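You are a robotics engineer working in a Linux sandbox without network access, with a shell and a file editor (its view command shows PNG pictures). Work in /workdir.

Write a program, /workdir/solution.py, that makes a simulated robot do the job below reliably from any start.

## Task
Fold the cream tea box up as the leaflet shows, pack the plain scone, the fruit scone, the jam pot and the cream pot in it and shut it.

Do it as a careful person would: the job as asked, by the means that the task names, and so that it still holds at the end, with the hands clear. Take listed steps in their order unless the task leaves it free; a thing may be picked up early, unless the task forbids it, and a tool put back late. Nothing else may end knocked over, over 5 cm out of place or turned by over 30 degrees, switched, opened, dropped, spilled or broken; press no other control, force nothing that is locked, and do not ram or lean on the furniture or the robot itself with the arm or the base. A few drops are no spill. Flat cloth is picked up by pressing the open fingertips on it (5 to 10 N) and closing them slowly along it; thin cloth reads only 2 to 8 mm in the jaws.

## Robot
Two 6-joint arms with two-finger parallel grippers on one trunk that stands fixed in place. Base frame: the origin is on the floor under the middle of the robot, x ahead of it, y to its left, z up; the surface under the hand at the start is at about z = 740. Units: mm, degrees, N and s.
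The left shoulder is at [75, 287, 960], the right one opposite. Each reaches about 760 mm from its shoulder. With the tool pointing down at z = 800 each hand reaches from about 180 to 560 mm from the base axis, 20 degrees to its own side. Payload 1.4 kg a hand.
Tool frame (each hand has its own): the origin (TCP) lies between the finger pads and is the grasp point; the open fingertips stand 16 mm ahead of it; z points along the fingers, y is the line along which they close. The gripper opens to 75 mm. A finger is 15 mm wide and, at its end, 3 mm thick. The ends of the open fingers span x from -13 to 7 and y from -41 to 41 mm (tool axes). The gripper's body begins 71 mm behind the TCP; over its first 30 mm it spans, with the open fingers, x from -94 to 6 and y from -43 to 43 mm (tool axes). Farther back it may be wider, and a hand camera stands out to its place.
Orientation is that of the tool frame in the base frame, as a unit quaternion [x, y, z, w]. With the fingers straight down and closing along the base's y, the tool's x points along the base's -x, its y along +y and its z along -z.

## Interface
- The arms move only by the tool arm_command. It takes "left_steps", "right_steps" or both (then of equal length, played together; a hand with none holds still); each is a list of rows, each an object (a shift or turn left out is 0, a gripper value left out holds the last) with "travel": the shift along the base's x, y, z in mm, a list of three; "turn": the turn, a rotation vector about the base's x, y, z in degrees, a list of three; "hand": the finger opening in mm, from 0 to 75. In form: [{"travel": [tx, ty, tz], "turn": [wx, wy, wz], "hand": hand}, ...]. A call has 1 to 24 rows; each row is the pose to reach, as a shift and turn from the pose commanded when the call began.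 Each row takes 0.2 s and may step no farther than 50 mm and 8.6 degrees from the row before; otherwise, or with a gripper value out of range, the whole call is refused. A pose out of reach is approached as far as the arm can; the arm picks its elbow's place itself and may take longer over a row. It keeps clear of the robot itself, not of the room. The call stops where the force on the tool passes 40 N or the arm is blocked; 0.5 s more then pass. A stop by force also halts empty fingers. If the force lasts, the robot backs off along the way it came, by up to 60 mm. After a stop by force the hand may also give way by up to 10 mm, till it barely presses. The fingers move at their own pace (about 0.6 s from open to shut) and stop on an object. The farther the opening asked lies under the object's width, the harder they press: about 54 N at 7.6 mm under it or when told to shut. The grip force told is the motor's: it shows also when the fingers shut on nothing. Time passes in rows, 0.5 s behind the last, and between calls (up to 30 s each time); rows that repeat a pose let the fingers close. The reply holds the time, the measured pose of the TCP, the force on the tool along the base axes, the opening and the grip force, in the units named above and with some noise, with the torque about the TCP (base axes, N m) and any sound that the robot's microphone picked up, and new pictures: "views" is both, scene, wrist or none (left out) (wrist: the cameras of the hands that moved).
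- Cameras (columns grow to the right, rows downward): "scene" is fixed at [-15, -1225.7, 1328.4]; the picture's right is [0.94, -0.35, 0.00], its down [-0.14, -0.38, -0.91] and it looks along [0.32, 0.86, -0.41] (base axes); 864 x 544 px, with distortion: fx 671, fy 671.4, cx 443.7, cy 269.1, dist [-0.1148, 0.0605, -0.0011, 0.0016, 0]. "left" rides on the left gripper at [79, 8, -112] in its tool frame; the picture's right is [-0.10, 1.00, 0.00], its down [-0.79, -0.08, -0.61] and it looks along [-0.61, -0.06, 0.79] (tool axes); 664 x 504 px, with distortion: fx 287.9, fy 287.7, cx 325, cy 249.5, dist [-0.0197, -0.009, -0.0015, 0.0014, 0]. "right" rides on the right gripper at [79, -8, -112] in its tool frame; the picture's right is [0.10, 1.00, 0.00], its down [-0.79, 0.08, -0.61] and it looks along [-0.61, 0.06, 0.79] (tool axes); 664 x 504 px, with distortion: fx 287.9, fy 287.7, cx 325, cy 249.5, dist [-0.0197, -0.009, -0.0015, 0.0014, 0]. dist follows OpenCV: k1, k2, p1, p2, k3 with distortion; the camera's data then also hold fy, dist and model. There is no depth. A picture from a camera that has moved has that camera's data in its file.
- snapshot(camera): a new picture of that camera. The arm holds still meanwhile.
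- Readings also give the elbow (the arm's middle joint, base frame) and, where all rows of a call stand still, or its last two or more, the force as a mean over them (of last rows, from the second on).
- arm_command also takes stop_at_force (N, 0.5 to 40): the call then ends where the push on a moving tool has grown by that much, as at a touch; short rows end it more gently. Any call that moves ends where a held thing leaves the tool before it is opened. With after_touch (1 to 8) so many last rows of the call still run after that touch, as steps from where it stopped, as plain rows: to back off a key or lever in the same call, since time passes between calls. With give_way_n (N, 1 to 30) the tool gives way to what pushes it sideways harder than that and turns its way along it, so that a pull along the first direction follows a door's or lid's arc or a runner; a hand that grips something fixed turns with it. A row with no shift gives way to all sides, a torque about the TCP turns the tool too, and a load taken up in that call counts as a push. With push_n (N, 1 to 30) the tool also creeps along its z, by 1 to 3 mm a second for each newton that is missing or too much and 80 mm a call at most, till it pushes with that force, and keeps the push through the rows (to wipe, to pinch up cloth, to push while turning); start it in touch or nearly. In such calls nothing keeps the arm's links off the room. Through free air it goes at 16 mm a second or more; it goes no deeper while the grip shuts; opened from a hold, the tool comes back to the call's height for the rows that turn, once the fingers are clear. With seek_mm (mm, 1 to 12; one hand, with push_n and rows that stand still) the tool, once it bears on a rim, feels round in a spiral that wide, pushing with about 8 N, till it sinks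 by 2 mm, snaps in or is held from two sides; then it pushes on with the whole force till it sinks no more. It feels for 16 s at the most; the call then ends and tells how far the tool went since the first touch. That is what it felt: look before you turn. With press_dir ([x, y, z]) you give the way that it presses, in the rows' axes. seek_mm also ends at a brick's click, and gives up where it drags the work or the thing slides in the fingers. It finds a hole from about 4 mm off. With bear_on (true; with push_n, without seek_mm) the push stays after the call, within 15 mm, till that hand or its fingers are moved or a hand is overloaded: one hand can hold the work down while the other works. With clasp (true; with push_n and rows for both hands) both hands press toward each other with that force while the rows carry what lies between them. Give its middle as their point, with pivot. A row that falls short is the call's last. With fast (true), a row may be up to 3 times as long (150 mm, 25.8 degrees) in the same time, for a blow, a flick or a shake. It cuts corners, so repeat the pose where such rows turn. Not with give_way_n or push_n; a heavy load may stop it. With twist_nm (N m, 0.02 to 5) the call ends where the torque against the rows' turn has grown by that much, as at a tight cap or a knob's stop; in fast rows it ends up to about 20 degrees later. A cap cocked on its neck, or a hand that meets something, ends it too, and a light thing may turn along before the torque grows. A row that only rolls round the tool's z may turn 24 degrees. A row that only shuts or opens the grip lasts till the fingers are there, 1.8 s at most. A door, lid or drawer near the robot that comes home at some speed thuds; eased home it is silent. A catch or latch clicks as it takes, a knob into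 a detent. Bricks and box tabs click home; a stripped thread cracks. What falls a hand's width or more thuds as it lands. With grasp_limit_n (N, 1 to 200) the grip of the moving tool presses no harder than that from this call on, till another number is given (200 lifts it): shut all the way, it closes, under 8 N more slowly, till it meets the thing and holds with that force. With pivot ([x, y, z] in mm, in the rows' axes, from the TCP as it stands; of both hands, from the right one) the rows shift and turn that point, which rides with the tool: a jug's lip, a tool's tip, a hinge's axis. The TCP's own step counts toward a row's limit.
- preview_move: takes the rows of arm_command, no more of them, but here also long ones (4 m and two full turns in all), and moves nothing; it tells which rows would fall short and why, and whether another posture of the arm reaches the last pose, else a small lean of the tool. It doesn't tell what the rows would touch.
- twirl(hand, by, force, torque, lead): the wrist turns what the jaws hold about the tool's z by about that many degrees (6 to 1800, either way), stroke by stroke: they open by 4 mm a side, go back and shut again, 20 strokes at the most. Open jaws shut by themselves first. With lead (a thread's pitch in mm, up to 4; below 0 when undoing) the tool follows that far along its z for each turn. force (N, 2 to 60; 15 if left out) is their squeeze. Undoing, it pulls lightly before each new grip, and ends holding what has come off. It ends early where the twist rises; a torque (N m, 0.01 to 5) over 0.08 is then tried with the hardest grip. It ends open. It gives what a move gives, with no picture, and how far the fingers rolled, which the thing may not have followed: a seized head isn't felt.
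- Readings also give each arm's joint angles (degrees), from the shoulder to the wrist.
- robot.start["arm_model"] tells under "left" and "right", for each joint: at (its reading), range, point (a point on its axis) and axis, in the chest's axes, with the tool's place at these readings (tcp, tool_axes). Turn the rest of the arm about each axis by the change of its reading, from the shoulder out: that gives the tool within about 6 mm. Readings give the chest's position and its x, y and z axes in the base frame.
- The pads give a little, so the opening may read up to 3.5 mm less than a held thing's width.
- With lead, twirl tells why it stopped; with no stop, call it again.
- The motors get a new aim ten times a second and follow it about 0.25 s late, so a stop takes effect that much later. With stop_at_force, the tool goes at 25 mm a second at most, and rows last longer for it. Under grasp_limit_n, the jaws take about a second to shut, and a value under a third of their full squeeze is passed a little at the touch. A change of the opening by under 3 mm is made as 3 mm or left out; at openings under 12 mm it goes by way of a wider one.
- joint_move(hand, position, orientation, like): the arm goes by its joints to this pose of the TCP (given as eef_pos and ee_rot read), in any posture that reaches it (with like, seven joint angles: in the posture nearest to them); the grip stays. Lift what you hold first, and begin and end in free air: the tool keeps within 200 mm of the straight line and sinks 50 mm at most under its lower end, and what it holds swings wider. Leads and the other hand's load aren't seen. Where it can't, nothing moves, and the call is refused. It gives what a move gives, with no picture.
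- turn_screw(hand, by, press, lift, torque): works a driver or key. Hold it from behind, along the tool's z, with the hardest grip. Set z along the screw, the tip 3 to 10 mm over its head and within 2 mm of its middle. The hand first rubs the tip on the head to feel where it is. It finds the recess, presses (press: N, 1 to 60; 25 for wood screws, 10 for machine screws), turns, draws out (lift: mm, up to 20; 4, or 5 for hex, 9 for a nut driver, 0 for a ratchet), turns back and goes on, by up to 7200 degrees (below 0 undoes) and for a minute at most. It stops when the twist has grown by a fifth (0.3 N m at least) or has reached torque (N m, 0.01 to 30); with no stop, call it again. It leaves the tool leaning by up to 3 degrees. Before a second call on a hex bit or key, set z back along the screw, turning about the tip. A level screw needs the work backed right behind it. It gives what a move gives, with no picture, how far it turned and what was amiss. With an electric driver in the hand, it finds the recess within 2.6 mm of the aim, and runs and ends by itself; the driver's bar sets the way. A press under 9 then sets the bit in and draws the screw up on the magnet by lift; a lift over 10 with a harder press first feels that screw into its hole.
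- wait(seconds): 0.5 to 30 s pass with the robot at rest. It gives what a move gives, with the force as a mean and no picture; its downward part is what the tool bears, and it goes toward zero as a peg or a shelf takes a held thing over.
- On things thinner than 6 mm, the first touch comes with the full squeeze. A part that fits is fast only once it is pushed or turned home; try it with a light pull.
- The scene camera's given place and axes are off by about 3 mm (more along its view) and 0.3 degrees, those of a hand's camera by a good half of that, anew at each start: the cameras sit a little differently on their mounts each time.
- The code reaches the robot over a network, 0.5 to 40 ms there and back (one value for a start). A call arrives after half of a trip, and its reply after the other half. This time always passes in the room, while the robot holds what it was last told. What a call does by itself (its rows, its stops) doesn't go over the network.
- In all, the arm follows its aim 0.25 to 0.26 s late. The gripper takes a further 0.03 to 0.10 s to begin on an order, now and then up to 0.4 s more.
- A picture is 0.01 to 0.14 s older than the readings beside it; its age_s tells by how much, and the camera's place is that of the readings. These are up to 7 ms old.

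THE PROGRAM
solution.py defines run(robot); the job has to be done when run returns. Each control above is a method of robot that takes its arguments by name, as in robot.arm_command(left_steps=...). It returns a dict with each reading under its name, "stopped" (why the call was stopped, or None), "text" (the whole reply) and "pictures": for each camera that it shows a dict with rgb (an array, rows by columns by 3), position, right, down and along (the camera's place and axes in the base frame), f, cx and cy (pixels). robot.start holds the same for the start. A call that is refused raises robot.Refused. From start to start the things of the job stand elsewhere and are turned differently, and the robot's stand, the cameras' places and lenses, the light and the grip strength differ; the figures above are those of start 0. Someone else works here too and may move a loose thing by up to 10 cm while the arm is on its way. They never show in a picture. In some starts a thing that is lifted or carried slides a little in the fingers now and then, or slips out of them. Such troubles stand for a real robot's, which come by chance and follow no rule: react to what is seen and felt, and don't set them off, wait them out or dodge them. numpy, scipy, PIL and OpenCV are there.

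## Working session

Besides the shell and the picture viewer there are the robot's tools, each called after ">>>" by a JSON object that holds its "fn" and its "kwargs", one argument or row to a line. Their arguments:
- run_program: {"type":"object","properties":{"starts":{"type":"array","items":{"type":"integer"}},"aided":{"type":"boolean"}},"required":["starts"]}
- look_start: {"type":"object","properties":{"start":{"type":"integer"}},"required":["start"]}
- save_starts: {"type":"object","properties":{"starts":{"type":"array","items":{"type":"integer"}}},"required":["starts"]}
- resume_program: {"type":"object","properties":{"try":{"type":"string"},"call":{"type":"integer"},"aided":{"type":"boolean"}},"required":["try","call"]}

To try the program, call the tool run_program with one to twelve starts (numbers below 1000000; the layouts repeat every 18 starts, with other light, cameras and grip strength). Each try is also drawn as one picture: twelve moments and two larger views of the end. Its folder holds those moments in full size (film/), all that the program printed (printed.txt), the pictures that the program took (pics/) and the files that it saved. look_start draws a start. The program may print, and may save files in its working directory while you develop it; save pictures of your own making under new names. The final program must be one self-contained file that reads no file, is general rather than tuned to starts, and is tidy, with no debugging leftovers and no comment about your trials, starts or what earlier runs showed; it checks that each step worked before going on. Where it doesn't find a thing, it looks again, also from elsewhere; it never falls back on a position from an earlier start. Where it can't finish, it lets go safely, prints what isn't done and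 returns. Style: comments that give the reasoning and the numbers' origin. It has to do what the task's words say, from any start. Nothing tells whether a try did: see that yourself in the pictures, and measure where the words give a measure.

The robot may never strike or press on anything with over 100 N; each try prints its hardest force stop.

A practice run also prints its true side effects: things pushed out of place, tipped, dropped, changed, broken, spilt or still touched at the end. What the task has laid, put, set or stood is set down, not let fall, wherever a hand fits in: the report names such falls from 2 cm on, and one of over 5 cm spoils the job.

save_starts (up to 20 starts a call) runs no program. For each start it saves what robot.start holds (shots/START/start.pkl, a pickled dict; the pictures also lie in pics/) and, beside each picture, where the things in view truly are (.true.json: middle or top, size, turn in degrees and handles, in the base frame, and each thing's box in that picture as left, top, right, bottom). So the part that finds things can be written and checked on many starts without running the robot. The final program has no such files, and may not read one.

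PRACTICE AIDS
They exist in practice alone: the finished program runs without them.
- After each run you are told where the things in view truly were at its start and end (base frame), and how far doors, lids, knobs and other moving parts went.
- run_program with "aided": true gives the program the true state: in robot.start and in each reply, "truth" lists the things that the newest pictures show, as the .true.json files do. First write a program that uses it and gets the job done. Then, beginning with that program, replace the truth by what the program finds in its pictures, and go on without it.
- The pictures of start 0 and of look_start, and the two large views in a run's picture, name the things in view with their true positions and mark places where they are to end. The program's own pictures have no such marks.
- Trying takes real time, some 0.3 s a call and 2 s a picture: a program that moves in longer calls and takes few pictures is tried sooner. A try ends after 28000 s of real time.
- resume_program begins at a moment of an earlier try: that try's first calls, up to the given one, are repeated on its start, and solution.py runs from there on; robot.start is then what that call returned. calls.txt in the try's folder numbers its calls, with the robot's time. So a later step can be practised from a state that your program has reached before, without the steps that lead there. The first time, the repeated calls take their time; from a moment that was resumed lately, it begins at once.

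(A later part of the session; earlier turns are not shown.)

```bash
cd /workdir && cat src/c_fold.py
```

```text
# ---------------------------------------------------------------- folding

def stance(hand, across, tilt=0, lean=0, toe=0):
    """Tool axes in the box frame. The jaws close along `across`. The tool's top goes `lean` degrees toward its
    camera, which sits on the hand's own side or toward the robot, and `tilt` degrees the way of `across`;
    `toe` turns the camera's side away from it."""
    R = DOWN if abs(across[1]) > 0.5 else turn(Z, -90 * SIGN[hand]) @ DOWN
    return (turn(np.cross(Z, across), tilt) @ turn(np.cross(across, R[:, 0]), toe)
            @ turn(np.cross(Z, R[:, 0]), lean) @ R)


def corner(R, side=None, width=0):
    """The lowest point of the pad on that side, in the tool frame; the tip is 13 mm wide."""
    return vec(np.clip(40 * -R[2, 0], -6, 7), 0 if side is None else np.sign(R[:, 1] @ side) * width / 2, TIP[2])


def on_lid(wall, lid, r, off=0):
    """A spot on the lid's middle line, r from its crease and `off` from its outer face, at these angles."""
    return vec(0, -89, CARD / 2) + turn(-X, wall) @ (-43.2 * Y) + turn(-X, wall + lid) @ vec(0, -r, -CARD / 2 - off)


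class Worker(Body):
    """Looks at the box and brings the hands to it. Places, axes and forces are given in the frame of the box."""

    def __init__(self, robot):
        super().__init__(robot)
        self.sight = Sight(self.arms)
        self.angles = self.sight.angles
        self.room = self.lift_off = None
        self.unsure = False

    @property
    def box(self):
        return self.sight.box

    def outline(self):
        return self.sight.card.points(self.sight.card.frames(Pose(np.zeros(3), np.eye(3)), self.angles))

    def facing(self, hand, place, lean, swing=0):
        """Tool axes for reaching straight out from the shoulder to a place, then swung about the vertical."""
        x, y, _ = place - self.arms[hand].points[0]
        return turn(Z, math.degrees(math.atan2(y, x)) + swing) @ stance(hand, Y, 0, lean)

    def span(self, hand, place):
        """How far out from the arm's upright first axis a place lies."""
        return np.linalg.norm((place - self.arms[hand].points[0])[:2])

    def views(self, cameras=HANDS):
        return [self.sight.view(c, self.robot.snapshot(camera=c)['pictures'][c]) for c in cameras]

    def survey(self):
        """Find the blank, learn the arms' faults from how it looks in three unlike postures, and map the table."""
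        sight, views = self.sight, []
        postures = [lambda h: Pose((300, 150 * SIGN[h], TABLE + 245), DOWN, 75),
                    lambda h: Pose((370, 310 * SIGN[h], TABLE + 210), turn(Z, 35 * SIGN[h]) @ DOWN, 75),
                    lambda h: Pose((380, 170 * SIGN[h] - 20, TABLE + 160), stance(h, X, 0, 10), 75)]
        for posture in postures + postures:
            self.travel({h: posture(h) for h in HANDS}, left=TABLE + 170, right=TABLE + 170)
            pair = self.views()
            for hand, view in zip(HANDS, pair):
                sight.mount(hand, view)
            if not views:
                anywhere = [sight.search([view], Pose((430, 0, TABLE), np.eye(3)), 220, 60) for view in pair]
                sight.release(max(anywhere, key=lambda found: found[1])[0])
            for view in pair:
                sight.align(view, 40, 6)
            if min(sight.fit(pair, (14, 10, 6, 4, 2), learn=False)) > 0.5:
                sight.fit(pair, (2, 2))
                views += pair
            elif views:
                sight.release(sight.search(pair, sight.kept, 120, 21)[0])
            if len(views) == 6:
                break
        if len(views) < 4:
            raise Trouble('the blank is not to be seen')
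        # The faults are better known now than when the first of these pictures were taken.
        for view in views:
            view.own[:] = 0
            view.aim(sight.faults)
        sight.fit(views, (6, 4, 2), learn=False)
        self.room = Room(sight, views)

    def look(self, views, creases=(), need=0.35):
        return self.sight.update(views, creases, need)

    def inspect(self, *creases):
        """After work on the box: look down on it with both hands to see where it lies and how these creases stand."""
        card = self.sight.card
        x, y, _ = np.mean([card.hinges[card.names.index(name)] for name in creases] or [-50 * Y], 0)
        top = TABLE + max(138, self.outline()[:, 2].max() + 50)
        # From one side a panel's edge looks the same at two angles, so the right hand stands farther the crease's way.
        stagger = {'left': 0, 'right': np.clip(x, -70, 70)}
        views = []
        self.sight.release(self.box)
        # A true fit meets 0.8 or more of the edges; of a shut box, whose white faces are hidden, about 0.55.
        for y, z, lean, need in ((np.clip(y, -100, 10), top, (top - TABLE - 138) / 10, 0.65),
                                 (-60, max(top, TABLE + 240), 8, 0.45)):
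            goals = {}
            for h in HANDS:
                # For each degree that it leans, a hand stands 7 mm farther back to see the same.
                spot = self.box.at((-38, y, 0)) + (stagger[h], 120 * SIGN[h], z - TABLE)
                back = max(7 * lean, self.span(h, spot) - 420)
                goals[h] = Pose((max(spot[0] - back, 290), *spot[1:]), stance(h, Y, 0, back / 7), 75)
            with contextlib.suppress(Trouble):
                self.travel(goals, **dict.fromkeys(HANDS, top - 55))
                views += self.views()
                if self.look(views, creases, need):
                    return
        if not self.look(self.views(HANDS + ('scene',)), creases, 0.4):
            raise Trouble('the box is not to be seen')

    def approach(self, goals, **heights):
        """Travel to poses just over the box and look again, for it may have been moved meanwhile."""
        before = self.box
        self.travel(goals, **heights)
        # Should the box not show from here even after a look from above, the fault lies with the viewpoint.
        self.unsure = not self.look(self.views()) and not self.unsure
        if self.unsure or np.linalg.norm(self.box.p - before.p) > 12 or abs(self.box.yaw - before.yaw) > 4:
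            raise Trouble('the box is not where it was')

    def place(self, hand, spot, R, point=TIP, width=None, force=None):
        """The command that puts a point of the tool on a spot, where it pushes with a force."""
        pose = self.box.tool(spot, R, point, width)
        return pose if force is None else self.arms[hand].pushing(pose, self.box.R @ force, point)

    def rise(self, *hands, height=Body.SAFE):
        now = {h: self.arms[h].pose for h in hands}
        self.move({h: p.shifted(Z * max(5, height - p.at(TIP)[2])) for h, p in now.items()}, step=20)

    def retreat(self):
        """After trouble: take the force off, let go of the card and draw both hands straight back."""
        for back, opening in ((0, 0), (4, 14), (45, 0)):
            with contextlib.suppress(Trouble):
                self.move({h: arm.pose.shifted(-back * arm.pose.R[:, 2]).opened(min(75, arm.width + opening) if opening else None)
                           for h, arm in self.arms.items()}, rest=2)

    def lay(self, held, *fingers, stretched=None):
        """Slide the box, if need be, to where a step has room that presses on the spot `held` and works at `fingers`.
        `stretched` names a hand that tilts away from its shoulder there, and so reaches less far."""
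        outline, edge, middle = self.outline()[::4], self.room.edge, Pose((390, 40, TABLE + 25), DOWN)
        # Reach goes by the readings, which may lie a centimetre or so from where the pictures put the hands.
        bias = np.mean([arm.as_read(middle).p for arm in self.arms.values()], 0) - middle.p

        def strain(box, slack):
            """By about how many mm this pose of the box is amiss. With slack, one that will just do counts as good."""
            spots = box.at([(*spot, 0) for spot in (held, *fingers)])
            (x, y, _), xs = box.p + bias, spots[:, 0] + bias[0]
            gap = self.room.clearance(box.at(outline))
            lacks = [(2, 15 - gap), (20, -gap), (1, 20 - self.room.clearance(spots)),
                     # The holding finger needs 20 mm of table beyond it for a lever.
                     (1, edge + 23 - spots[0, 0]),
                     # With its tips nearer than 247 a hand meets the trunk, and beyond 530 the arm is at full stretch.
                     (2, 254 - xs.min()), (2, xs.max() - 523)]
            if stretched:
                lacks.append((2, max(self.span(stretched, spot + bias) for spot in spots) - 505))
            # The arms have most freedom with the box square to them, 386 ahead and 42 to the left.
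            return (sum(weight * max(0, lack - slack) for weight, lack in lacks) + max(0, abs(box.yaw) - 0.7 * slack) +
                    0.3 * max(0, abs(x - 386) - 4 * slack) + 0.3 * max(0, abs(y - 42) - 5 * slack))

        goal = min((Pose((x, y, TABLE), turn(Z, yaw)) for x in range(344, 446, 3) for y in range(-70, 130, 6) for yaw in (0, -4)),
                   key=lambda box: strain(box, 0))
        for _ in range(5):
            if strain(self.box, 7) < strain(goal, 7) + 3:
                return
            if self.angles['far side'] > 70:
                self.haul(goal)
            else:
                self.slide(goal)
            self.sight.release(goal)
            self.inspect()

    def slide(self, goal):
        """Draw the flat blank toward a pose with the shut fingers of both hands pressed on it."""
        # The table rubs all over a pressed panel, so the blank turns best when held by the small panels at its ends.
        flap = self.box.at((0, -308, 0))[0] > max(self.room.edge + 30, 265)
        spots = {'left': vec(0, 133, CARD), 'right': vec(0, -308 if flap else -110, CARD)}
        paths = {}
        for h, arm in self.arms.items():
            start = self.box.at(spots[h])
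            way = goal.at(spots[h]) - start
            # At a lean of 10 the tips stand right under the wrist's axis, and neither dig in nor lift when dragged.
            R = self.facing(h, start + way / 2, np.interp(self.span(h, start), (450, 560), (10, 24)))
            on = Pose(start - R @ corner(R), R, 0)
            # The card slides under half the pressing force, and the fingers creep on it by a quarter of their way.
            drag = 3.5 * way / max(6, np.linalg.norm(way))
            paths[h] = [on, arm.pushing(on, -7 * Z, corner(R)), arm.pushing(on.shifted(1.25 * way), drag - 7 * Z, corner(R))]
        self.approach({h: path[0].shifted(25 * Z) for h, path in paths.items()})
        self.move(paths, step=9, rest=2)
        self.move({h: arm.pose for h, arm in self.arms.items()})
        self.rise(*HANDS)

    def astride(self, hand, side, y, lean=30):
        """The pose, in the frame of the box, in which a hand holds a side wall."""
        R = stance(hand, X, 0, lean)
        return Pose(vec(side * 85.5, y, 17) - R @ corner(R), R)

    def haul(self, goal):
        """Take the box to a pose by a side wall."""
        hold = self.astride('left', -1 if self.angles['near side'] > 70 else 1, 40)

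        def at(box, off=0):
            return box.tool(hold.p - off * hold.R[:, 2], hold.R, np.zeros(3))

        self.approach({'left': at(self.box, 45).opened(44)})
        self.move({'left': at(self.box)}, rest=1)
        self.grip('left', 0, 30)
        self.move({'left': at(goal).shifted(Z)}, rest=2)
        self.grip('left', 44)
        self.move({'left': at(goal, 40)}, step=20)
        self.rise('left')


class Folder(Worker):
    """The moves that fold the card. A crease yields at about 195 N mm and springs back to 0.6 of its widest angle."""

    def over(self, hand, spot, lean=31):
        """The pose from which the shut fingers come down to hold a spot of flat card."""
        R = stance(hand, X, 0, lean)
        return self.place(hand, vec(*spot, CARD)[:3] + 27 * Z, R, corner(R), 0)

    def hold(self, hand, spot, lean=31, force=28):
        """Press the card down, with the force set by the reading, well short of the arm's stop at 40 N."""
        R = stance(hand, X, 0, lean)
        spot, point, asked = vec(*spot, CARD)[:3], corner(R), force - 12
        on = self.place(hand, spot, R, point)
        self.move({hand: [on, self.place(hand, spot, R, point, force=-asked * Z)]}, rest=1)
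        asked += force - self.arms[hand].force[2]
        self.move({hand: self.place(hand, spot, R, point, force=-asked * Z)})
        self.lift_off = {hand: [on, on.shifted(12 * Z)]}

    def let_go(self, **options):
        self.move(self.lift_off, **options)
        self.rise(*HANDS)

    def touch(self, hand, pose, force=7):
        """Lower a hand to a pose on the table; gives the height to add for that force. Past the table's edge: -5."""
        arm = self.arms[hand]
        self.move({hand: pose.shifted(9 * Z)}, rest=2)
        free = arm.force[2]
        for z in np.arange(0, -9, -2.5):
            self.move({hand: pose.shifted(z * Z)}, step=5, rest=2)
            if arm.force[2] - free > 4:
                return z + (arm.force[2] - free - force) / 1.6
        return -5

    def peel(self):
        """Start the far side's crease. Nothing can get under flat card, and a pad that bears on an edge lifts only
        2 or 3 N before it slips. So the far side is held down and the near edge lifted: a lever of 211 mm."""
        self.lay((96, 40), (-132, -35))
        # The arms keep clear of each other while the two spots lie about the robot's middle.
        y = np.clip(0.7 * (26 - self.box.p[1]), -45, 5)
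        hand, held, edge, length, width, push = 'right', (98, y + 55), vec(-127, y - 20, 0), 211, 45, 5.5

        def at(angle, tilt, force=push, z=5, off=0):
            R, (c, s) = stance(hand, -X, tilt, 25, 22), cos_sin(angle)
            along, normal = Z * s - X * c, Z * c + X * s
            return self.place(hand, edge + X * length + along * (length + off) + Z * (floor + z), R,
                              corner(R, -X, width), width, normal * min(1.3, angle / 8, force) - along * force)

        floor = 0
        self.approach({'left': self.over('left', held), hand: at(0, 9, 0, 30, 6)})
        self.hold('left', held)
        floor = self.touch(hand, at(0, 9, 0, 0, 6))
        # The first pass, with the edge on the very tip, holds to about 33 degrees. It leaves the edge a little
        # in the air, so that the second gets further under it.
        for end, tilt in ((27, 9), (44, 13)):
            self.move({hand: [at(0, tilt, 0, 15, 7), at(0, tilt, 0, 0, 6)]})
            self.move({hand: [at(0, tilt, push * k, 0) for k in (0, 0.5, 1)]}, rest=1)
            # The tip sticks to the table short of the edge until it is nearly unloaded, so the start is slow.
            self.move({hand: at(0, tilt, z=12)}, step=1.5)
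            self.move({hand: [at(a, tilt) for a in np.linspace(5, end, 6)]}, step=9)
            self.wait(3)
            self.move({hand: [at(0.7 * end, tilt), at(0.45 * end, tilt, push / 2), at(0.25 * end, tilt, 0, off=18)]},
< truncated lines 276-284 >
...    def at(angle, share=1.0, off=0):
            c, s = cos_sin(angle)
            along, normal = out * c + Z * s, Z * c - out * s
            # A short panel would snap through under the fingertip, so the tool tilts over with it and keeps its
            # edge on the pad. The jaws narrow meanwhile, to keep the idle finger off the card.
            tilt = np.interp(angle, (55, 125), (10, over))
            R, w = stance(hand, out, tilt, lean), np.interp(tilt, (-18, 6), (14, width))
            if angle < 90:
                # The edge sticks to the pad where it first touches, and locks unless the pad keeps rising with it.
                depth = np.clip(length * cos_sin(start)[1] - 2, 5, inset) - np.interp(angle - start, (0, 20), (0, 1.5))
                spot = hinge + out * (length * c + CARD / 2 * s) + Z * min(length * s - depth, r + 2 * c)
                force = stiff * (Z * np.clip((1 - 1.3 * s) / c, 0, 1) - out * np.interp(angle, (50, 90), (1.3, 1)))
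            else:
                c, s = cos_sin(max(angle, 90 - tilt))
                spot = hinge + length * along - normal * CARD / 2 - inset * (out * c + Z * s)
                force = normal * (stiff * np.interp(angle + tilt, (100, 130), (1, length / r)) +
                                  np.interp(angle, (132, 143), (0, press)))
            # A crease that has been folded before is soft until it is back where it was then.
            soft = np.clip((angle - start + 10) / (0.67 * start), 0.3, 1) if start > 35 else 1
            return self.place(hand, spot + off * out, R, corner(R, out, w), w, force * share * soft)

        self.lay(held, (hinge + out * (length * cos_sin(start)[0] + 5))[:2])
        self.approach({other: self.over(other, held, away), hand: at(start, 0, 9).shifted(30 * Z)})
        start = self.angles[crease]     # now seen from close by
        self.hold(other, held, away)
        self.move({hand: [at(start, 0, 9), at(start, 0), at(start + 2)]}, step=8)
        self.move({hand: [at(a) for a in np.linspace(start + 10, end, 10)]}, step=6)
        self.wait(10)       # the crease takes its set in this time
        # The hand leaves upward: should it have slipped over the edge, it would unfold the panel on the way back.
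        self.move({hand: [at(0.87 * end, 0.5), at(0.78 * end, 0), at(0.78 * end, 0).shifted(25 * Z)]})
        self.let_go()

    def tip(self, hand, side, y, held, hinge, out, end, follow=1.0, lean=30):
        """Start a crease: the other hand holds the panel flat while this one takes a side wall and tips the box up."""
        other, R = OTHER[hand], stance(hand, X, 0, lean)

        def at(angle, off=0):
            spot = vec(*hinge, CARD / 2) + turn(np.cross(Z, out), angle) @ (vec(side * 85.5, y, 17) - (*hinge, CARD / 2))
            return self.place(hand, spot - off * R[:, 2], turn(np.cross(Z, out), angle * follow) @ R, corner(R))

        self.lay(held)
        self.approach({other: self.over(other, held), hand: at(0, 45).opened(44)})
        self.move({hand: at(0)}, rest=1)
        self.grip(hand, 0, 30)
        self.hold(other, held, force=24)
        self.move({hand: [at(a) for a in np.linspace(0, end, 7)[1:]]}, step=10)
        self.wait(4)
        self.move({hand: [at(0.75 * end), at(0.45 * end)]})
        self.move({hand: [at(0.35 * end), at(0.2 * end), at(0)],
                   other: self.lift_off[other] + [self.lift_off[other][-1].shifted(15 * Z)]})
        self.grip(hand, 44)
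        self.move({hand: at(0, 40)}, step=20)
        self.rise(*HANDS)

    def ears(self, hand, sides, end):
        """Turn the ears at this hand's end of the box in, with the shut fingers for a peg."""
        other, way = OTHER[hand], SIGN[hand]

        def at(side, angle, share=1.0, off=0):
            c, s = cos_sin(angle)
            along, normal = way * Y * c - side * X * s, -way * Y * s - side * X * c
            # Pushed high up, the side wall would lean in and jam the ear on the card under it: the tip leads, low down.
            R = stance(hand, X * side, np.interp(angle, (-45, 0, 35, 80, 130), (5, 17, 17, 0, -10)), 31)
            # Where the ear passes over a slot, the peg rubs up and toward the crease, lest the ear's corner drop in.
            radius, z = np.interp(angle, (55, 110), (41, 36)), np.interp(angle, (55, 110), (8, 18))
            # The fingers' slanting edge meets the ear's top 14 mm ahead of their lowest corner.
            spot = vec(side * 85.5, way * (90.6 + min(8 * s, 25 * s)), z) + radius * along - (CARD / 2 + 5 + off) * normal
            # An ear's short crease yields at 70 N mm.
            return self.place(hand, spot, R, corner(R), 0, normal * share * np.interp(angle, (-30, 10), (0, 70 / radius)))

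        held = (0, -50 * way)
        self.lay(held, *[(6 + 126 * side, 110 * way) for side in sides], stretched=hand)
        self.approach({other: self.over(other, held), hand: at(sides[0], -45, 0, 9).shifted(50 * Z)})
        self.hold(other, held, force=24)
        for side in sides:
            beside, back = at(side, -45, 0, 9), at(side, 80, 0, 5)
            self.move({hand: [beside.shifted(43 * Z), beside]}, step=25)
            self.move({hand: [at(side, a) for a in (*range(-30, 131, 20), end)]}, step=9)
            self.wait(8)
            self.move({hand: [at(side, 130, 0.6), at(side, 100, 0.2), back, back.shifted(40 * Z)]})
        self.let_go()

    def nudge(self, side, inward):
        """Push a side wall upright. Its crease holds it anywhere within 5 degrees of where it would spring to."""
        R = stance('left', X, 0, 31)

        def path(*spots):
            return [self.place('left', vec(side * x, 65, z), R, corner(R), 0) for x, z in spots]

        self.approach({'right': self.over('right', (0, -50)), 'left': path((116, 60))})
        self.hold('right', (0, -50), force=24)
        self.move({'left': path((116, 22), (84 - inward, 22))}, step=14, rest=1)
        self.move({'left': path((110, 22), (110, 60))}, step=14)
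        self.let_go()

    def roll(self, start, rolled):
        """Raise the front wall and roll the inner wall over and down: the inner finger leads the inner wall round,
        while the outer one comes to stand behind the front wall, so that shutting the jaws drives the tabs home."""
        hand, held, reach = 'left', (0, -55), 27

        def ray(angle):
            return vec(0, *cos_sin(angle))

        def pose(spot, tilt, width, force):
            return self.place(hand, spot, stance(hand, Y, tilt), vec(0, -width / 2 - 1.5, TIP[2]), width, force)

        def raising(angle, share=1.0, off=0):
            tilt = np.interp(angle, (30, 90), (35, 25))
            edge = vec(0, 89 + off, CARD / 2) + 89.4 * ray(angle)
            # The finger's back, which tapers by 10 degrees, bears on the edge 12 mm above the tip.
            return pose(edge - 12 * ray(100 - tilt) + 2.8 * ray(10 - tilt), tilt, np.interp(angle, (50, 90), (0, 50)),
                        ray(190 - tilt) * np.interp(angle, (20, 60), (5, 3)) * share)

        def catching(y, z, force=0):
            # The jaws are wide open and well tilted, so that the inner wall rises between them.
            return pose(vec(0, y, z) + 76.5 * ray(135), 45, 75, -force * Y)

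        def rolling(angle):
            tilt = np.interp(angle, (60, 90, 135), (25, 20, 8))
            crease = vec(0, 89, 44.3) + 6.7 * ray(90 + min(90, 0.8 * angle))
            spot = crease + reach * ray(90 + angle) + 2.8 * ray(angle)
            # The outer finger passes the top of the front wall 10 mm off, then closes in on it.
            behind = np.interp(angle, (90, 118), (101, 92))
            width = min(50, (behind - spot[1]) / cos_sin(tilt)[0] - 1.5) if angle > 60 else 50
            return pose(spot, tilt, width, -ray(angle) * 195 / reach * (1, angle < 90, 1))

        self.lay(held, (0, 188))
        if rolled < 55:
            self.approach({'right': self.over('right', held), hand: raising(start, 0, 14).shifted(35 * Z)})
            self.hold('right', held)
            self.move({hand: [raising(start, 0, 14), raising(start, 0)]}, step=8)
            self.move({hand: [raising(a) for a in np.linspace(start, max(start, 50), 4)]}, step=8)
            self.move({hand: [raising(a) for a in np.linspace(62, 90, 6)]}, step=8)
            self.move({hand: [rolling(a) for a in range(0, 91, 15)]}, step=5)
        else:
            # The wall has been rolled before and has sprung back: the outer finger raises it again.
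            self.approach({'right': self.over('right', held), hand: catching(132, 55)})
            self.hold('right', held)
            self.move({hand: [catching(132, 26), catching(91, 29, 3)]}, step=8)
        # The jaws answer sooner than the arm, so each opening is given one row late.
        self.move({hand: [rolling(min(a, 135)).opened(rolling(a - 7.5).w)
                          for a in np.arange(97.5 if rolled < 55 else 120, 143, 7.5)]})
        self.clinch()

    def clinch(self):
        """With the left jaws astride the rolled wall, pinch its foot so that the tabs scrape along to their slots."""
        def astride(y, z, width=None):
            return self.place('left', vec(0, y, z), DOWN, width=width)

        # The tabs are longer than the wall is high: the inner wall swings in a little raised, then is drawn down.
        self.move({'left': [astride(79, 18, 29), astride(79, 9, 29)]}, step=4, rest=1)
        for light in (15, 19, 23):
            self.move({'left': astride(82, 9, 22)})
            self.grip('left', 0, 30)
            self.grip('left', 0)
            self.move({'left': astride(85.6, 9)})
            # Under a light grip the pads slide down the wall, at 1.1 times that force, and draw the tabs in.
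            self.grip('left', 0, light)
            self.move({'left': astride(85.6, 3 - 1.1 * light / 1.6)}, step=3, rest=2)
            self.move({'left': astride(85.6, 5)})
            self.grip('left', 16)
            if self.clicks >= 2:
                break
        self.grip('left', 50)
        self.let_go()

    def seat(self):
        """Press the top of the rolled wall down, so that the tabs go in all the way."""
        spot = (0, 84.5, 45.7)
        self.approach({'left': self.over('left', spot, 0)})
        self.hold('left', spot, 0, 24)
        self.let_go()

    def lift_lid(self):
        """Start the back wall's crease by lifting the lid by its near wing, which turns in the jaws as on a pin."""
        hand, held, end = 'right', (0, 20), 58

        def at(angle, off=0):
            R = stance(hand, X, 0, 30 - 0.5 * angle)
            return self.place(hand, vec(0, -89, CARD / 2) + turn(-X, angle) @ vec(-79.5, -135, 14) - off * R[:, 2], R)

        self.lay(held, (-100, -224))
        self.approach({'left': self.over('left', held), hand: at(0, 45).opened(40)})
        self.move({hand: at(0)}, rest=1)
        self.grip(hand, 0, 20)
        self.hold('left', held, force=20)
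        self.move({hand: [at(a) for a in np.linspace(0, end, 6)[1:]]}, step=14)
        self.wait(3)
        self.move({hand: [at(0.75 * end), at(0.45 * end)]}, step=14)
        self.grip(hand, 30)
        self.move({hand: at(0.45 * end, 50)}, step=20)
        self.let_go()

    def behind_lid(self, wall, lid, width=0, r=148, off=0, force=None):
        """The right hand with its front finger on the lid's outer face, or under its edge while the lid lies low."""
        tilt = np.interp(wall + lid, (35, 75), (55, 30))
        off += 20 * cos_sin(max(0, 100 - tilt - wall - lid))[1]
        return self.place('right', on_lid(wall, lid, r, off), stance('right', -Y, tilt), vec(0, width / 2 + 3, TIP[2]),
                          width, force)

    def raise_wall(self):
        """Push the lid up from behind until the back wall stands against the sides."""
        # The hand is tilted far over: were it any lower, its body would sweep the pots along.
        held, low = (0, 20), max(13, self.angles['back wall'] + self.angles['lid'] - 6)
        self.approach({'left': self.over('left', held), 'right': self.behind_lid(low, 0, r=200)}, right=TABLE + 150)
        self.hold('left', held, force=20)
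        self.move({'right': [self.behind_lid(a, a / 7) for a in np.linspace(low, 90, 7)] + [self.behind_lid(90, 20)]}, step=16)
        self.wait(10)
        self.move({'right': [self.behind_lid(80, 10), self.behind_lid(60, 5), self.behind_lid(45, 0, off=20)]}, step=22)
        self.move(self.lift_off, step=8)
        # The hand stands under the lid's edge, and must leave backward before it can rise.
        self.move({'right': Pose(self.box.at((0, -290, 215)), self.box.R @ stance('right', -Y, 15))}, step=30, twist=8)

    def shut_lid(self, push=8):
        """Shut the lid. Only the flap's friction keeps it down, so the flap has to be sprung in past the front wall."""
        wall, lid = self.angles['back wall'], self.angles['lid']

        def guide(y, z, force=0):
            # At this lean the slanting side of the shut fingers stands upright; the spot is its lower end.
            return self.place('left', vec(0, y, z), stance('left', X, 0, 48), vec(-6, 0, TIP[2]), 0, -force * Y)

        def astride(lid, forward=0, down=0):
            # The front finger bears on the lid, and the rear one stands behind the back wall.
            return self.behind_lid(88, lid, 75, 66, force=forward * Y - down * Z)

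        beside = self.behind_lid(wall - 12, lid, r=200 if wall + lid < 75 else 148)
        above = self.place('right', vec(0, self.box.local(beside.at(TIP))[1] - 15, 215), stance('right', -Y, 10), width=0)
        self.approach({'right': above, 'left': guide(112, 75)}, right=TABLE + 215)
        self.move({'right': beside}, step=40, twist=8)
        # The left hand keeps the box from sliding while the right one pushes the lid over.
        self.move({'right': self.behind_lid(wall - 12, lid), 'left': [guide(104, 34), guide(91, 34)]})
        self.move({'right': [self.behind_lid(a, max(lid, a / 7)) for a in np.linspace(wall, max(wall, 70), 4)] +
                   [self.behind_lid(80, max(lid, 11), 40), self.behind_lid(90, max(lid, 12), 75), self.behind_lid(90, max(lid, 30), 75)]}, step=16)
        self.move({'right': [self.behind_lid(90, max(lid, 45), 75, 115), self.behind_lid(90, 58, 75, 66, force=-2 * Z)]})
        # The wings are now inside the back ears, and hold the wall up.
        self.move({'left': guide(106, 60)})
        self.move({'right': astride(73, 1, 2.5)}, step=5, rest=1)
        self.move({'right': astride(73, push - 1, 3), 'left': guide(72, 60, push)}, step=6, rest=2)
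        self.move({'right': astride(88, push - 1, 8), 'left': guide(78, 58, push)}, step=3, rest=2)
        self.move({'right': astride(88, 0, 8), 'left': guide(105, 64)}, rest=1)
        self.move({'right': astride(92, 0, 16)}, step=4, rest=1)
        self.wait(14)
        self.move({'right': [self.behind_lid(90, 90, 75, 64), self.behind_lid(90, 90, 75, 58, 50)]}, step=8)
```

```bash
cd /workdir && cat runs/094_start156/printed.txt | cut -c1-260 | head -120
```

```text
done
```

```bash
cd /workdir && sed -n 272,290p src/c_fold.py && cat src/d_pack.py src/e_job.py
```

```text
            self.move({hand: at(0, tilt, z=12)}, step=1.5)
            self.move({hand: [at(a, tilt) for a in np.linspace(5, end, 6)]}, step=9)
            self.wait(3)
            self.move({hand: [at(0.7 * end, tilt), at(0.45 * end, tilt, push / 2), at(0.25 * end, tilt, 0, off=18)]},
                      step=18)
        self.let_go(step=4)

    def sweep(self, crease, hand, held, hinge, out, length, end, press=0, lean=33, width=60, away=31, inset=12, over=10):
        """Fold a panel whose edge stands off the table: a pad bears on the edge and pushes it up and over."""
        other, stiff, hinge = OTHER[hand], 195 / length, vec(*hinge, CARD / 2)
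        r, start = length - inset, self.angles[crease]

        def at(angle, share=1.0, off=0):
            c, s = cos_sin(angle)
            along, normal = out * c + Z * s, Z * c - out * s
            # A short panel would snap through under the fingertip, so the tool tilts over with it and keeps its
            # edge on the pad. The jaws narrow meanwhile, to keep the idle finger off the card.
            tilt = np.interp(angle, (55, 125), (10, over))
            R, w = stance(hand, out, tilt, lean), np.interp(tilt, (-18, 6), (14, width))


# ---------------------------------------------------------------- packing

class Packer(Folder):
    """Finds the food and sets it into the box. An item's place is the middle of its foot, in the base frame."""

    TRAY = 5        # height of a tray's floor
    GRIP = 21       # height of the grasp point over an item's foot, which leaves the fingertips 3 mm off the floor
    CARRY = 60      # height of a carried item's foot: over the walls, even after it has slid by 10 mm

    def __init__(self, robot):
        super().__init__(robot)
        self.packed = {}    # where each item stands, in the frame of the box

    def headroom(self, start, end):
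        """The height at which a fingertip clears the card on the straight way between two places."""
        card, way = self.box.at(self.outline()), np.linspace(start, end, 20)
        near = np.linalg.norm(card[:, None, :2] - way[:, :2], axis=2).min(1) < 75
        return max(self.SAFE, card[near, 2].max(initial=0) + 22)

    def go(self, hand, pose):
        self.travel({hand: pose}, **{hand: self.headroom(self.arms[hand].pose.p, pose.p)})

    def park(self, hand):
        """Take a hand out of the other's way, to where it looks at the box."""
        if SIGN[hand] * self.arms[hand].pose.p[1] < 280:
            self.go(hand, Pose((330, 290 * SIGN[hand], TABLE + 235), turn(Z, -15 * SIGN[hand]) @ DOWN, 75))

    def glimpse(self, name, hand):
        """The item's place as this hand's camera sees it (None if it doesn't), and how well it matches."""
        view, height = self.views([hand])[0], FOOD[name].height
        taken = [self.box.at(spot) for other, spot in self.packed.items() if other != name]
        top, match = view.food(name, TABLE + CARD + height, taken)
        around = view.project(top + [40 * vec(*cos_sin(a), 0) - height * Z for a in range(0, 360, 15)])
        floor = TABLE + (self.TRAY if np.mean(view.sample(view.tint, around) > 2.1) > 0.2 else
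                         CARD if np.abs(self.box.local(top)[:2]).max() < 84 else 0)
        return view.ground(view.project(top), floor + height) - height * Z if match > 0.45 else None, match

    def find(self, name):
        """Look the item's side of the table over, from near to far, then the box, then the other side."""
        sightings = []
        for hand in FOOD[name].hand, OTHER[FOOD[name].hand]:
            self.park(OTHER[hand])
            for x, y, lean in (330, 390, 15), (370, 380, 30), (300, 330, 0), (320, 150, 5):
                place = vec(x, y * SIGN[hand], TABLE + 235)
                self.go(hand, Pose(place, self.facing(hand, place, lean), 75))
                sightings.append(self.glimpse(name, hand))
                # The other kind of scone matches by 0.8 at the most.
                if sightings[-1][1] > (0.85 if 'scone' in name else 0.6):
                    break
            foot = max(sightings, key=lambda sighting: sighting[1])[0]
            if foot is not None:
                return foot
        raise Trouble(f'the {name} is not to be seen')

    def carriage(self, name, start, R):
        """Poses that take an item from just over its place to just over its spot, where the tool has the axes R."""
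        end = self.place(FOOD[name].hand, vec(*FOOD[name].spot, self.CARRY + self.GRIP), R, np.zeros(3))
        way = [Pose((*start.p[:2], end.p[2]), start.R), end]
        high = self.headroom(start.p, end.p) + 12
        if high > self.SAFE + 25:
            # The item stays low until it is behind the raised lid, and crosses that where the arm reaches highest.
            behind = Pose(self.box.at((0, self.outline()[:, 1].min() - 70, self.CARRY + self.GRIP)), end.R)
            way[1:1] = [behind] + [p.shifted(Z * (high - p.p[2])) for p in (behind, end)]
        return way

    def choices(self, name, foot):
        """Tool axes for taking the item and for setting it down, with one lean, that keep the whole way in reach."""
        hand = FOOD[name].hand
        arm, height = self.arms[hand], {hand: self.headroom(self.arms[hand].pose.p, foot)}
        # Near the shoulder a leaning hand meets the body, and far out an upright one falls short.
        best = np.interp(self.span(hand, foot), (250, 450), (3, 24))
        leans = sorted((0, 7, 15, 24, 32, 40), key=lambda lean: abs(lean - best))
        # In the box the jaws close across the diagonal, or, under the lid, nearly along the sides.
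        yaws = (-35, -55) if hand == 'left' else (10, 25)
        for swing, yaw, lean in itertools.product((0, 40, -40), yaws, leans):
            taking, putting = self.facing(hand, foot, lean, swing), turn(Z, yaw) @ stance(hand, Y, 0, lean)
            way = [Pose(foot + (self.GRIP + z) * Z, taking) for z in (65, 0)]
            # A closer look may put the item somewhat nearer to the robot.
            way += [way[1].shifted(15 * unit(arm.points[0] * (1, 1, 0) - foot * (1, 1, 0)))]
            way += self.carriage(name, way[0], putting)
            way.append(way[-1].shifted(-self.CARRY * Z))
            if min(arm.solve(pose)[1] for pose in way) > 7 and self.route({hand: way}, height):
                yield taking, putting

    def aim_at(self, name, foot, failures):
        """Bring the open jaws down over the item, looking on the way, for it may be moved meanwhile."""
        hand = FOOD[name].hand
        for _ in range(4):
            # After each failure the hand tries another way of standing.
            choices = list(itertools.islice(self.choices(name, foot), failures + 1))
            if not choices:
                raise Trouble(f'the {name} is out of reach')
            taking, putting = choices[-1]
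            for height in 65, 38:
                pose = Pose(foot + (self.GRIP + height) * Z, taking, 75)
                self.go(hand, pose) if height > 50 else self.move({hand: pose}, rest=2)
                expected, foot = foot, self.glimpse(name, hand)[0]
                if foot is None:
                    raise Trouble(f'the {name} has gone')
                if np.linalg.norm(foot - expected) > 25:
                    break
            else:
                return Pose(foot + self.GRIP * Z, taking), putting
        raise Trouble(f'the {name} does not stay put')

    def holds(self, name):
        arm = self.arms[FOOD[name].hand]
        return FOOD[name].radius < arm.width < 56 and arm.squeeze > 0.5

    def bear(self, name, poses, **options):
        """Move the hand that holds the item, and see that it still does."""
        self.move({FOOD[name].hand: poses}, carrying=True, **options)
        if not self.holds(name):
            raise Trouble(f'the {name} is not in the hand')

    def set_down(self, name, pose):
        hand = FOOD[name].hand
        self.bear(name, pose.shifted(17 * Z), step=14)
        # An item that has slid down in the fingers touches early; the lightest grip lets it slide back unharmed.
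        width = self.grip(hand, 0, 1.5)
        self.move({hand: pose.shifted(2 * Z)}, step=4, rest=2)
        self.grip(hand, width + 12)
        self.move({hand: [pose.shifted(35 * Z), pose.shifted(65 * Z).opened(75)]}, step=15, rest=2)

    def carry(self, name, foot, failures):
        """Take the item to its spot in the box. If that fails with the item in hand, it is put back."""
        hand = FOOD[name].hand
        self.park(OTHER[hand])
        grasp, putting = self.aim_at(name, foot, failures)
        self.move({hand: [grasp.shifted(34 * Z), grasp]}, step=8, rest=1)
        # A scone dents from 7 N on.
        self.grip(hand, 0, 4 if 'scone' in name else 12)
        way = self.carriage(name, grasp, putting)
        try:
            self.bear(name, way[0], step=12)
            for pose in way[1:]:
                self.bear(name, pose, step=28, twist=6)
            self.wait(0.5)
            self.look(self.views())
            end = self.carriage(name, grasp, putting)[-1]
            self.bear(name, end)
            self.set_down(name, end.shifted((CARD - self.CARRY) * Z))
        except (Trouble, self.robot.Refused):
            self.put_back(name, way, grasp)
            raise

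    def put_back(self, name, way, grasp):
        """Return an item that is still in the hand by the way it came; failing that, lower it until it touches."""
        hand, arm = FOOD[name].hand, self.arms[FOOD[name].hand]
        for _ in range(3):
            with contextlib.suppress(Trouble, self.robot.Refused):
                if self.holds(name):
                    back = min(range(len(way)), key=lambda i: np.linalg.norm(way[i].p - arm.pose.p))
                    self.bear(name, way[back::-1], step=20)
                    self.set_down(name, grasp)
        if self.holds(name):
            with contextlib.suppress(Trouble):
                self.bear(name, Pose((*arm.pose.p[:2], TABLE + self.GRIP), arm.pose.R), step=5, stop_at_force=6)
        self.grip(hand, min(75, arm.width + 14))


# ---------------------------------------------------------------- the job

class Job(Packer):
    """The leaflet's steps. Each is checked by sight or by sound, and repeated until it holds."""

    def work(self, what, done, act, *creases, tries=4):
        """Repeat act(attempt) until done(). The act gives the angles it should leave, as a start for the look."""
        for attempt in range(tries):
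            if done():
                return
            try:
                self.angles.update(act(attempt) or {})
            except (Trouble, self.robot.Refused) as trouble:
                print(f'{what}: {trouble}')
                self.retreat()
            self.inspect(*creases)
        if not done():
            raise Trouble(f'could not {what}')

    def take_stock(self):
        """Find the blank; in a second round, look at each loose crease anew, in case an earlier look was mistaken."""
        if not self.room:
            return self.survey()
        groups = [[side + part for part in (' side', ' front ear', ' back ear')] for side in SIDES.values()]
        groups += [['front wall', 'wall top', 'inner wall'], ['back wall', 'lid'], ['far wing'], ['near wing'], ['flap']]
        for group in groups:
            loose = [name for name in group if name not in self.sight.locked]
            if loose:
                self.inspect(*loose)

    def fold_sides(self):
        for s, hand in ((1, 'left'), (-1, 'right')):
            name, *ears = (SIDES[s] + part for part in (' side', ' front ear', ' back ear'))

            def act(attempt):
                start = self.angles[name]
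                if start > 7:
                    # Past 136 degrees the ears meet the card and bend back, which takes 4.5 N more.
                    self.sweep(name, hand, (0, -55 * s), (84 * s, 60 * s), s * X, 43, 148 - 2 * s + 3 * (start > 70), 4.5)
                    return {name: 86, **dict.fromkeys(ears, -12)}
                if s > 0:
                    self.peel()
                else:
                    self.tip('left', 1, 45, (-97, -50), (-84, 0), -X, 46)
                return {name: 15}

            # Once its ear is turned in, a side can only be nudged.
            self.work(f'raise the {name}', lambda: self.angles[name] > (82 if self.angles[ears[0]] < 45 else 65),
                      act, name, *ears, tries=7)

    def fold_ears(self, hand, end, order, angle):
        names = {s: f'{SIDES[s]} {end} ear' for s in order}

        def out():
            # A side that leans in shows that its ear has caught in a slot before it was creased.
            return [s for s in order if self.angles[names[s]] < 76 or self.angles[SIDES[s] + ' side'] > 93 and end == 'front']

        def act(attempt):
            # One ear at a time leaves more freedom for where the box lies.
            sides = out()[:1] if attempt else out()
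            self.ears(hand, sides, angle + 2 * attempt)
            return {names[s]: 92 for s in sides}

        self.work(f'turn the {end} ears in', lambda: not out(), act, *names.values(), tries=5)

    def fold_front(self):
        wall = 'front wall', 'wall top', 'inner wall'

        def start(attempt):
            self.tip('right', -1, -62, (5, 112), (0, 89), Y, 33 + 4 * attempt, lean=34)
            return {'front wall': 13}

        def roll(attempt):
            self.roll(self.angles['front wall'], self.angles['wall top'] + self.angles['inner wall'])
            return dict(zip(wall, (89, 81, 99) if self.clicks else (52, 53, 10)))

        def seat(attempt):
            self.seat()
            # The latched wall holds itself, the front ears and the sides square.
            square = {side + part: 90 for side in SIDES.values() for part in (' side', ' front ear')}
            square.update(zip(wall, (89, 88, 91)))
            self.sight.locked.update(square)
            return square

        if self.angles['front wall'] < 75:
            self.fold_ears('left', 'front', (-1, 1), 142)
            self.work('start the front wall', lambda: self.angles['front wall'] > 8, start, 'front wall')
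            # A side that leans out lifts the tip of its ear into the way of the inner wall.
            for s, side in SIDES.items():
                with contextlib.suppress(Trouble):
                    self.work(f'set the {side} side upright', lambda: self.angles[side + ' side'] > 85.5,
                              lambda attempt: self.nudge(s, 3 * attempt), side + ' side', tries=2)
        # Each of the two tabs clicks as it goes home.
        self.work('latch the front wall', lambda: self.clicks >= 2, roll, *wall)
        self.work('seat the front wall', lambda: 'front wall' in self.sight.locked, seat)

    def lid_is_up(self):
        return self.angles['back wall'] + self.angles['lid'] > 16

    def fold_back_ears(self):
        if not self.lid_is_up():
            self.fold_ears('right', 'back', (1, -1), 146)

    def fold_wings(self):
        for s in (-1, 1):
            name = SIDES[s] + ' wing'

            def act(attempt):
                start = self.angles[name]
                if start > 7:
                    self.sweep(name, 'right', (-30 * s, -178), (79.5 * s, -268), s * X, 33.5, 144 + 4 * (start > 70),
                               width=34, away=42, inset=9, over=-35)
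                    return {name: 90}
                self.tip('left', -s, 0, (93 * s, -230), (84 * s, 0), s * X, 43, follow=0.7 if s > 0 else 1, lean=35)
                return {name: 15}

            # Under 86 degrees a wing would land on top of the side wall.
            self.work(f'fold the {name}', lambda: self.angles[name] > 87 or self.lid_is_up(), act, name, tries=7)

    def fold_flap(self):
        def act(attempt):
            start = self.angles['flap']
            if start > 7:
                self.sweep('flap', 'right', (0, -175), (0, -300.2), -Y, 34, 94 + 8 * (start > 35),
                           lean=5, width=34, away=42, inset=8)
                return {'flap': 58}
            self.tip('left', -1, -30, (0, -318), (0, -300.2), -Y, 38, follow=0.3)
            return {'flap': 13}

        self.work('fold the flap', lambda: self.angles['flap'] > 48 or self.lid_is_up(), act, 'flap', tries=6)

    def fold_back(self):
        def act(attempt):
            if self.lid_is_up():
                self.raise_wall()
                return {'back wall': 46, 'lid': 10}
            self.lift_lid()
            return {'back wall': 20, 'lid': 0}

        # It springs back to about half, and stands only once the lid is shut.
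        self.work('raise the back wall', lambda: self.angles['back wall'] > 34, act, 'back wall', 'lid', tries=5)

    def pack(self):
        for name, food in FOOD.items():
            foot, failures = self.box.at(self.packed[name]) if name in self.packed else None, 0
            for _ in range(7):
                try:
                    foot = self.find(name) if foot is None else foot
                    if np.linalg.norm(self.box.local(foot)[:2] - food.spot) < 12:
                        self.packed[name] = self.box.local(foot)
                        break
                    self.carry(name, foot, failures)
                    foot = self.glimpse(name, food.hand)[0]
                except (Trouble, self.robot.Refused) as trouble:
                    print(f'pack the {name}: {trouble}')
                    foot, failures = None, failures + 1
            else:
                raise Trouble(f'could not pack the {name}')

    def shut(self):
        def act(attempt):
            self.shut_lid()
            return {'back wall': 88, 'lid': 94, 'flap': 85}

        self.inspect('back wall', 'lid')
        self.work('shut the lid', lambda: self.angles['back wall'] > 80 and self.angles['lid'] > 86, act, 'back wall', 'lid')

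    def perform(self):
        steps = {'find the blank': self.take_stock, 'raise the sides': self.fold_sides, 'roll the front wall': self.fold_front,
                 'turn the back ears in': self.fold_back_ears, 'fold the wings': self.fold_wings,
                 'fold the flap': self.fold_flap, 'raise the back wall': self.fold_back,
                 'pack the food': self.pack, 'shut the lid': self.shut}
        # A step that already holds is passed over, so a second round takes up wherever something is amiss.
        for _ in range(2):
            left = list(steps)
            try:
                while left:
                    steps[left[0]]()
                    left.pop(0)
                return print('The box is folded, packed and shut.')
            except (Trouble, self.robot.Refused) as trouble:
                print(f'{left[0]}: {trouble}')
                self.retreat()
        print('Not done:', ', '.join(left))


def run(robot):
    Job(robot).perform()
```

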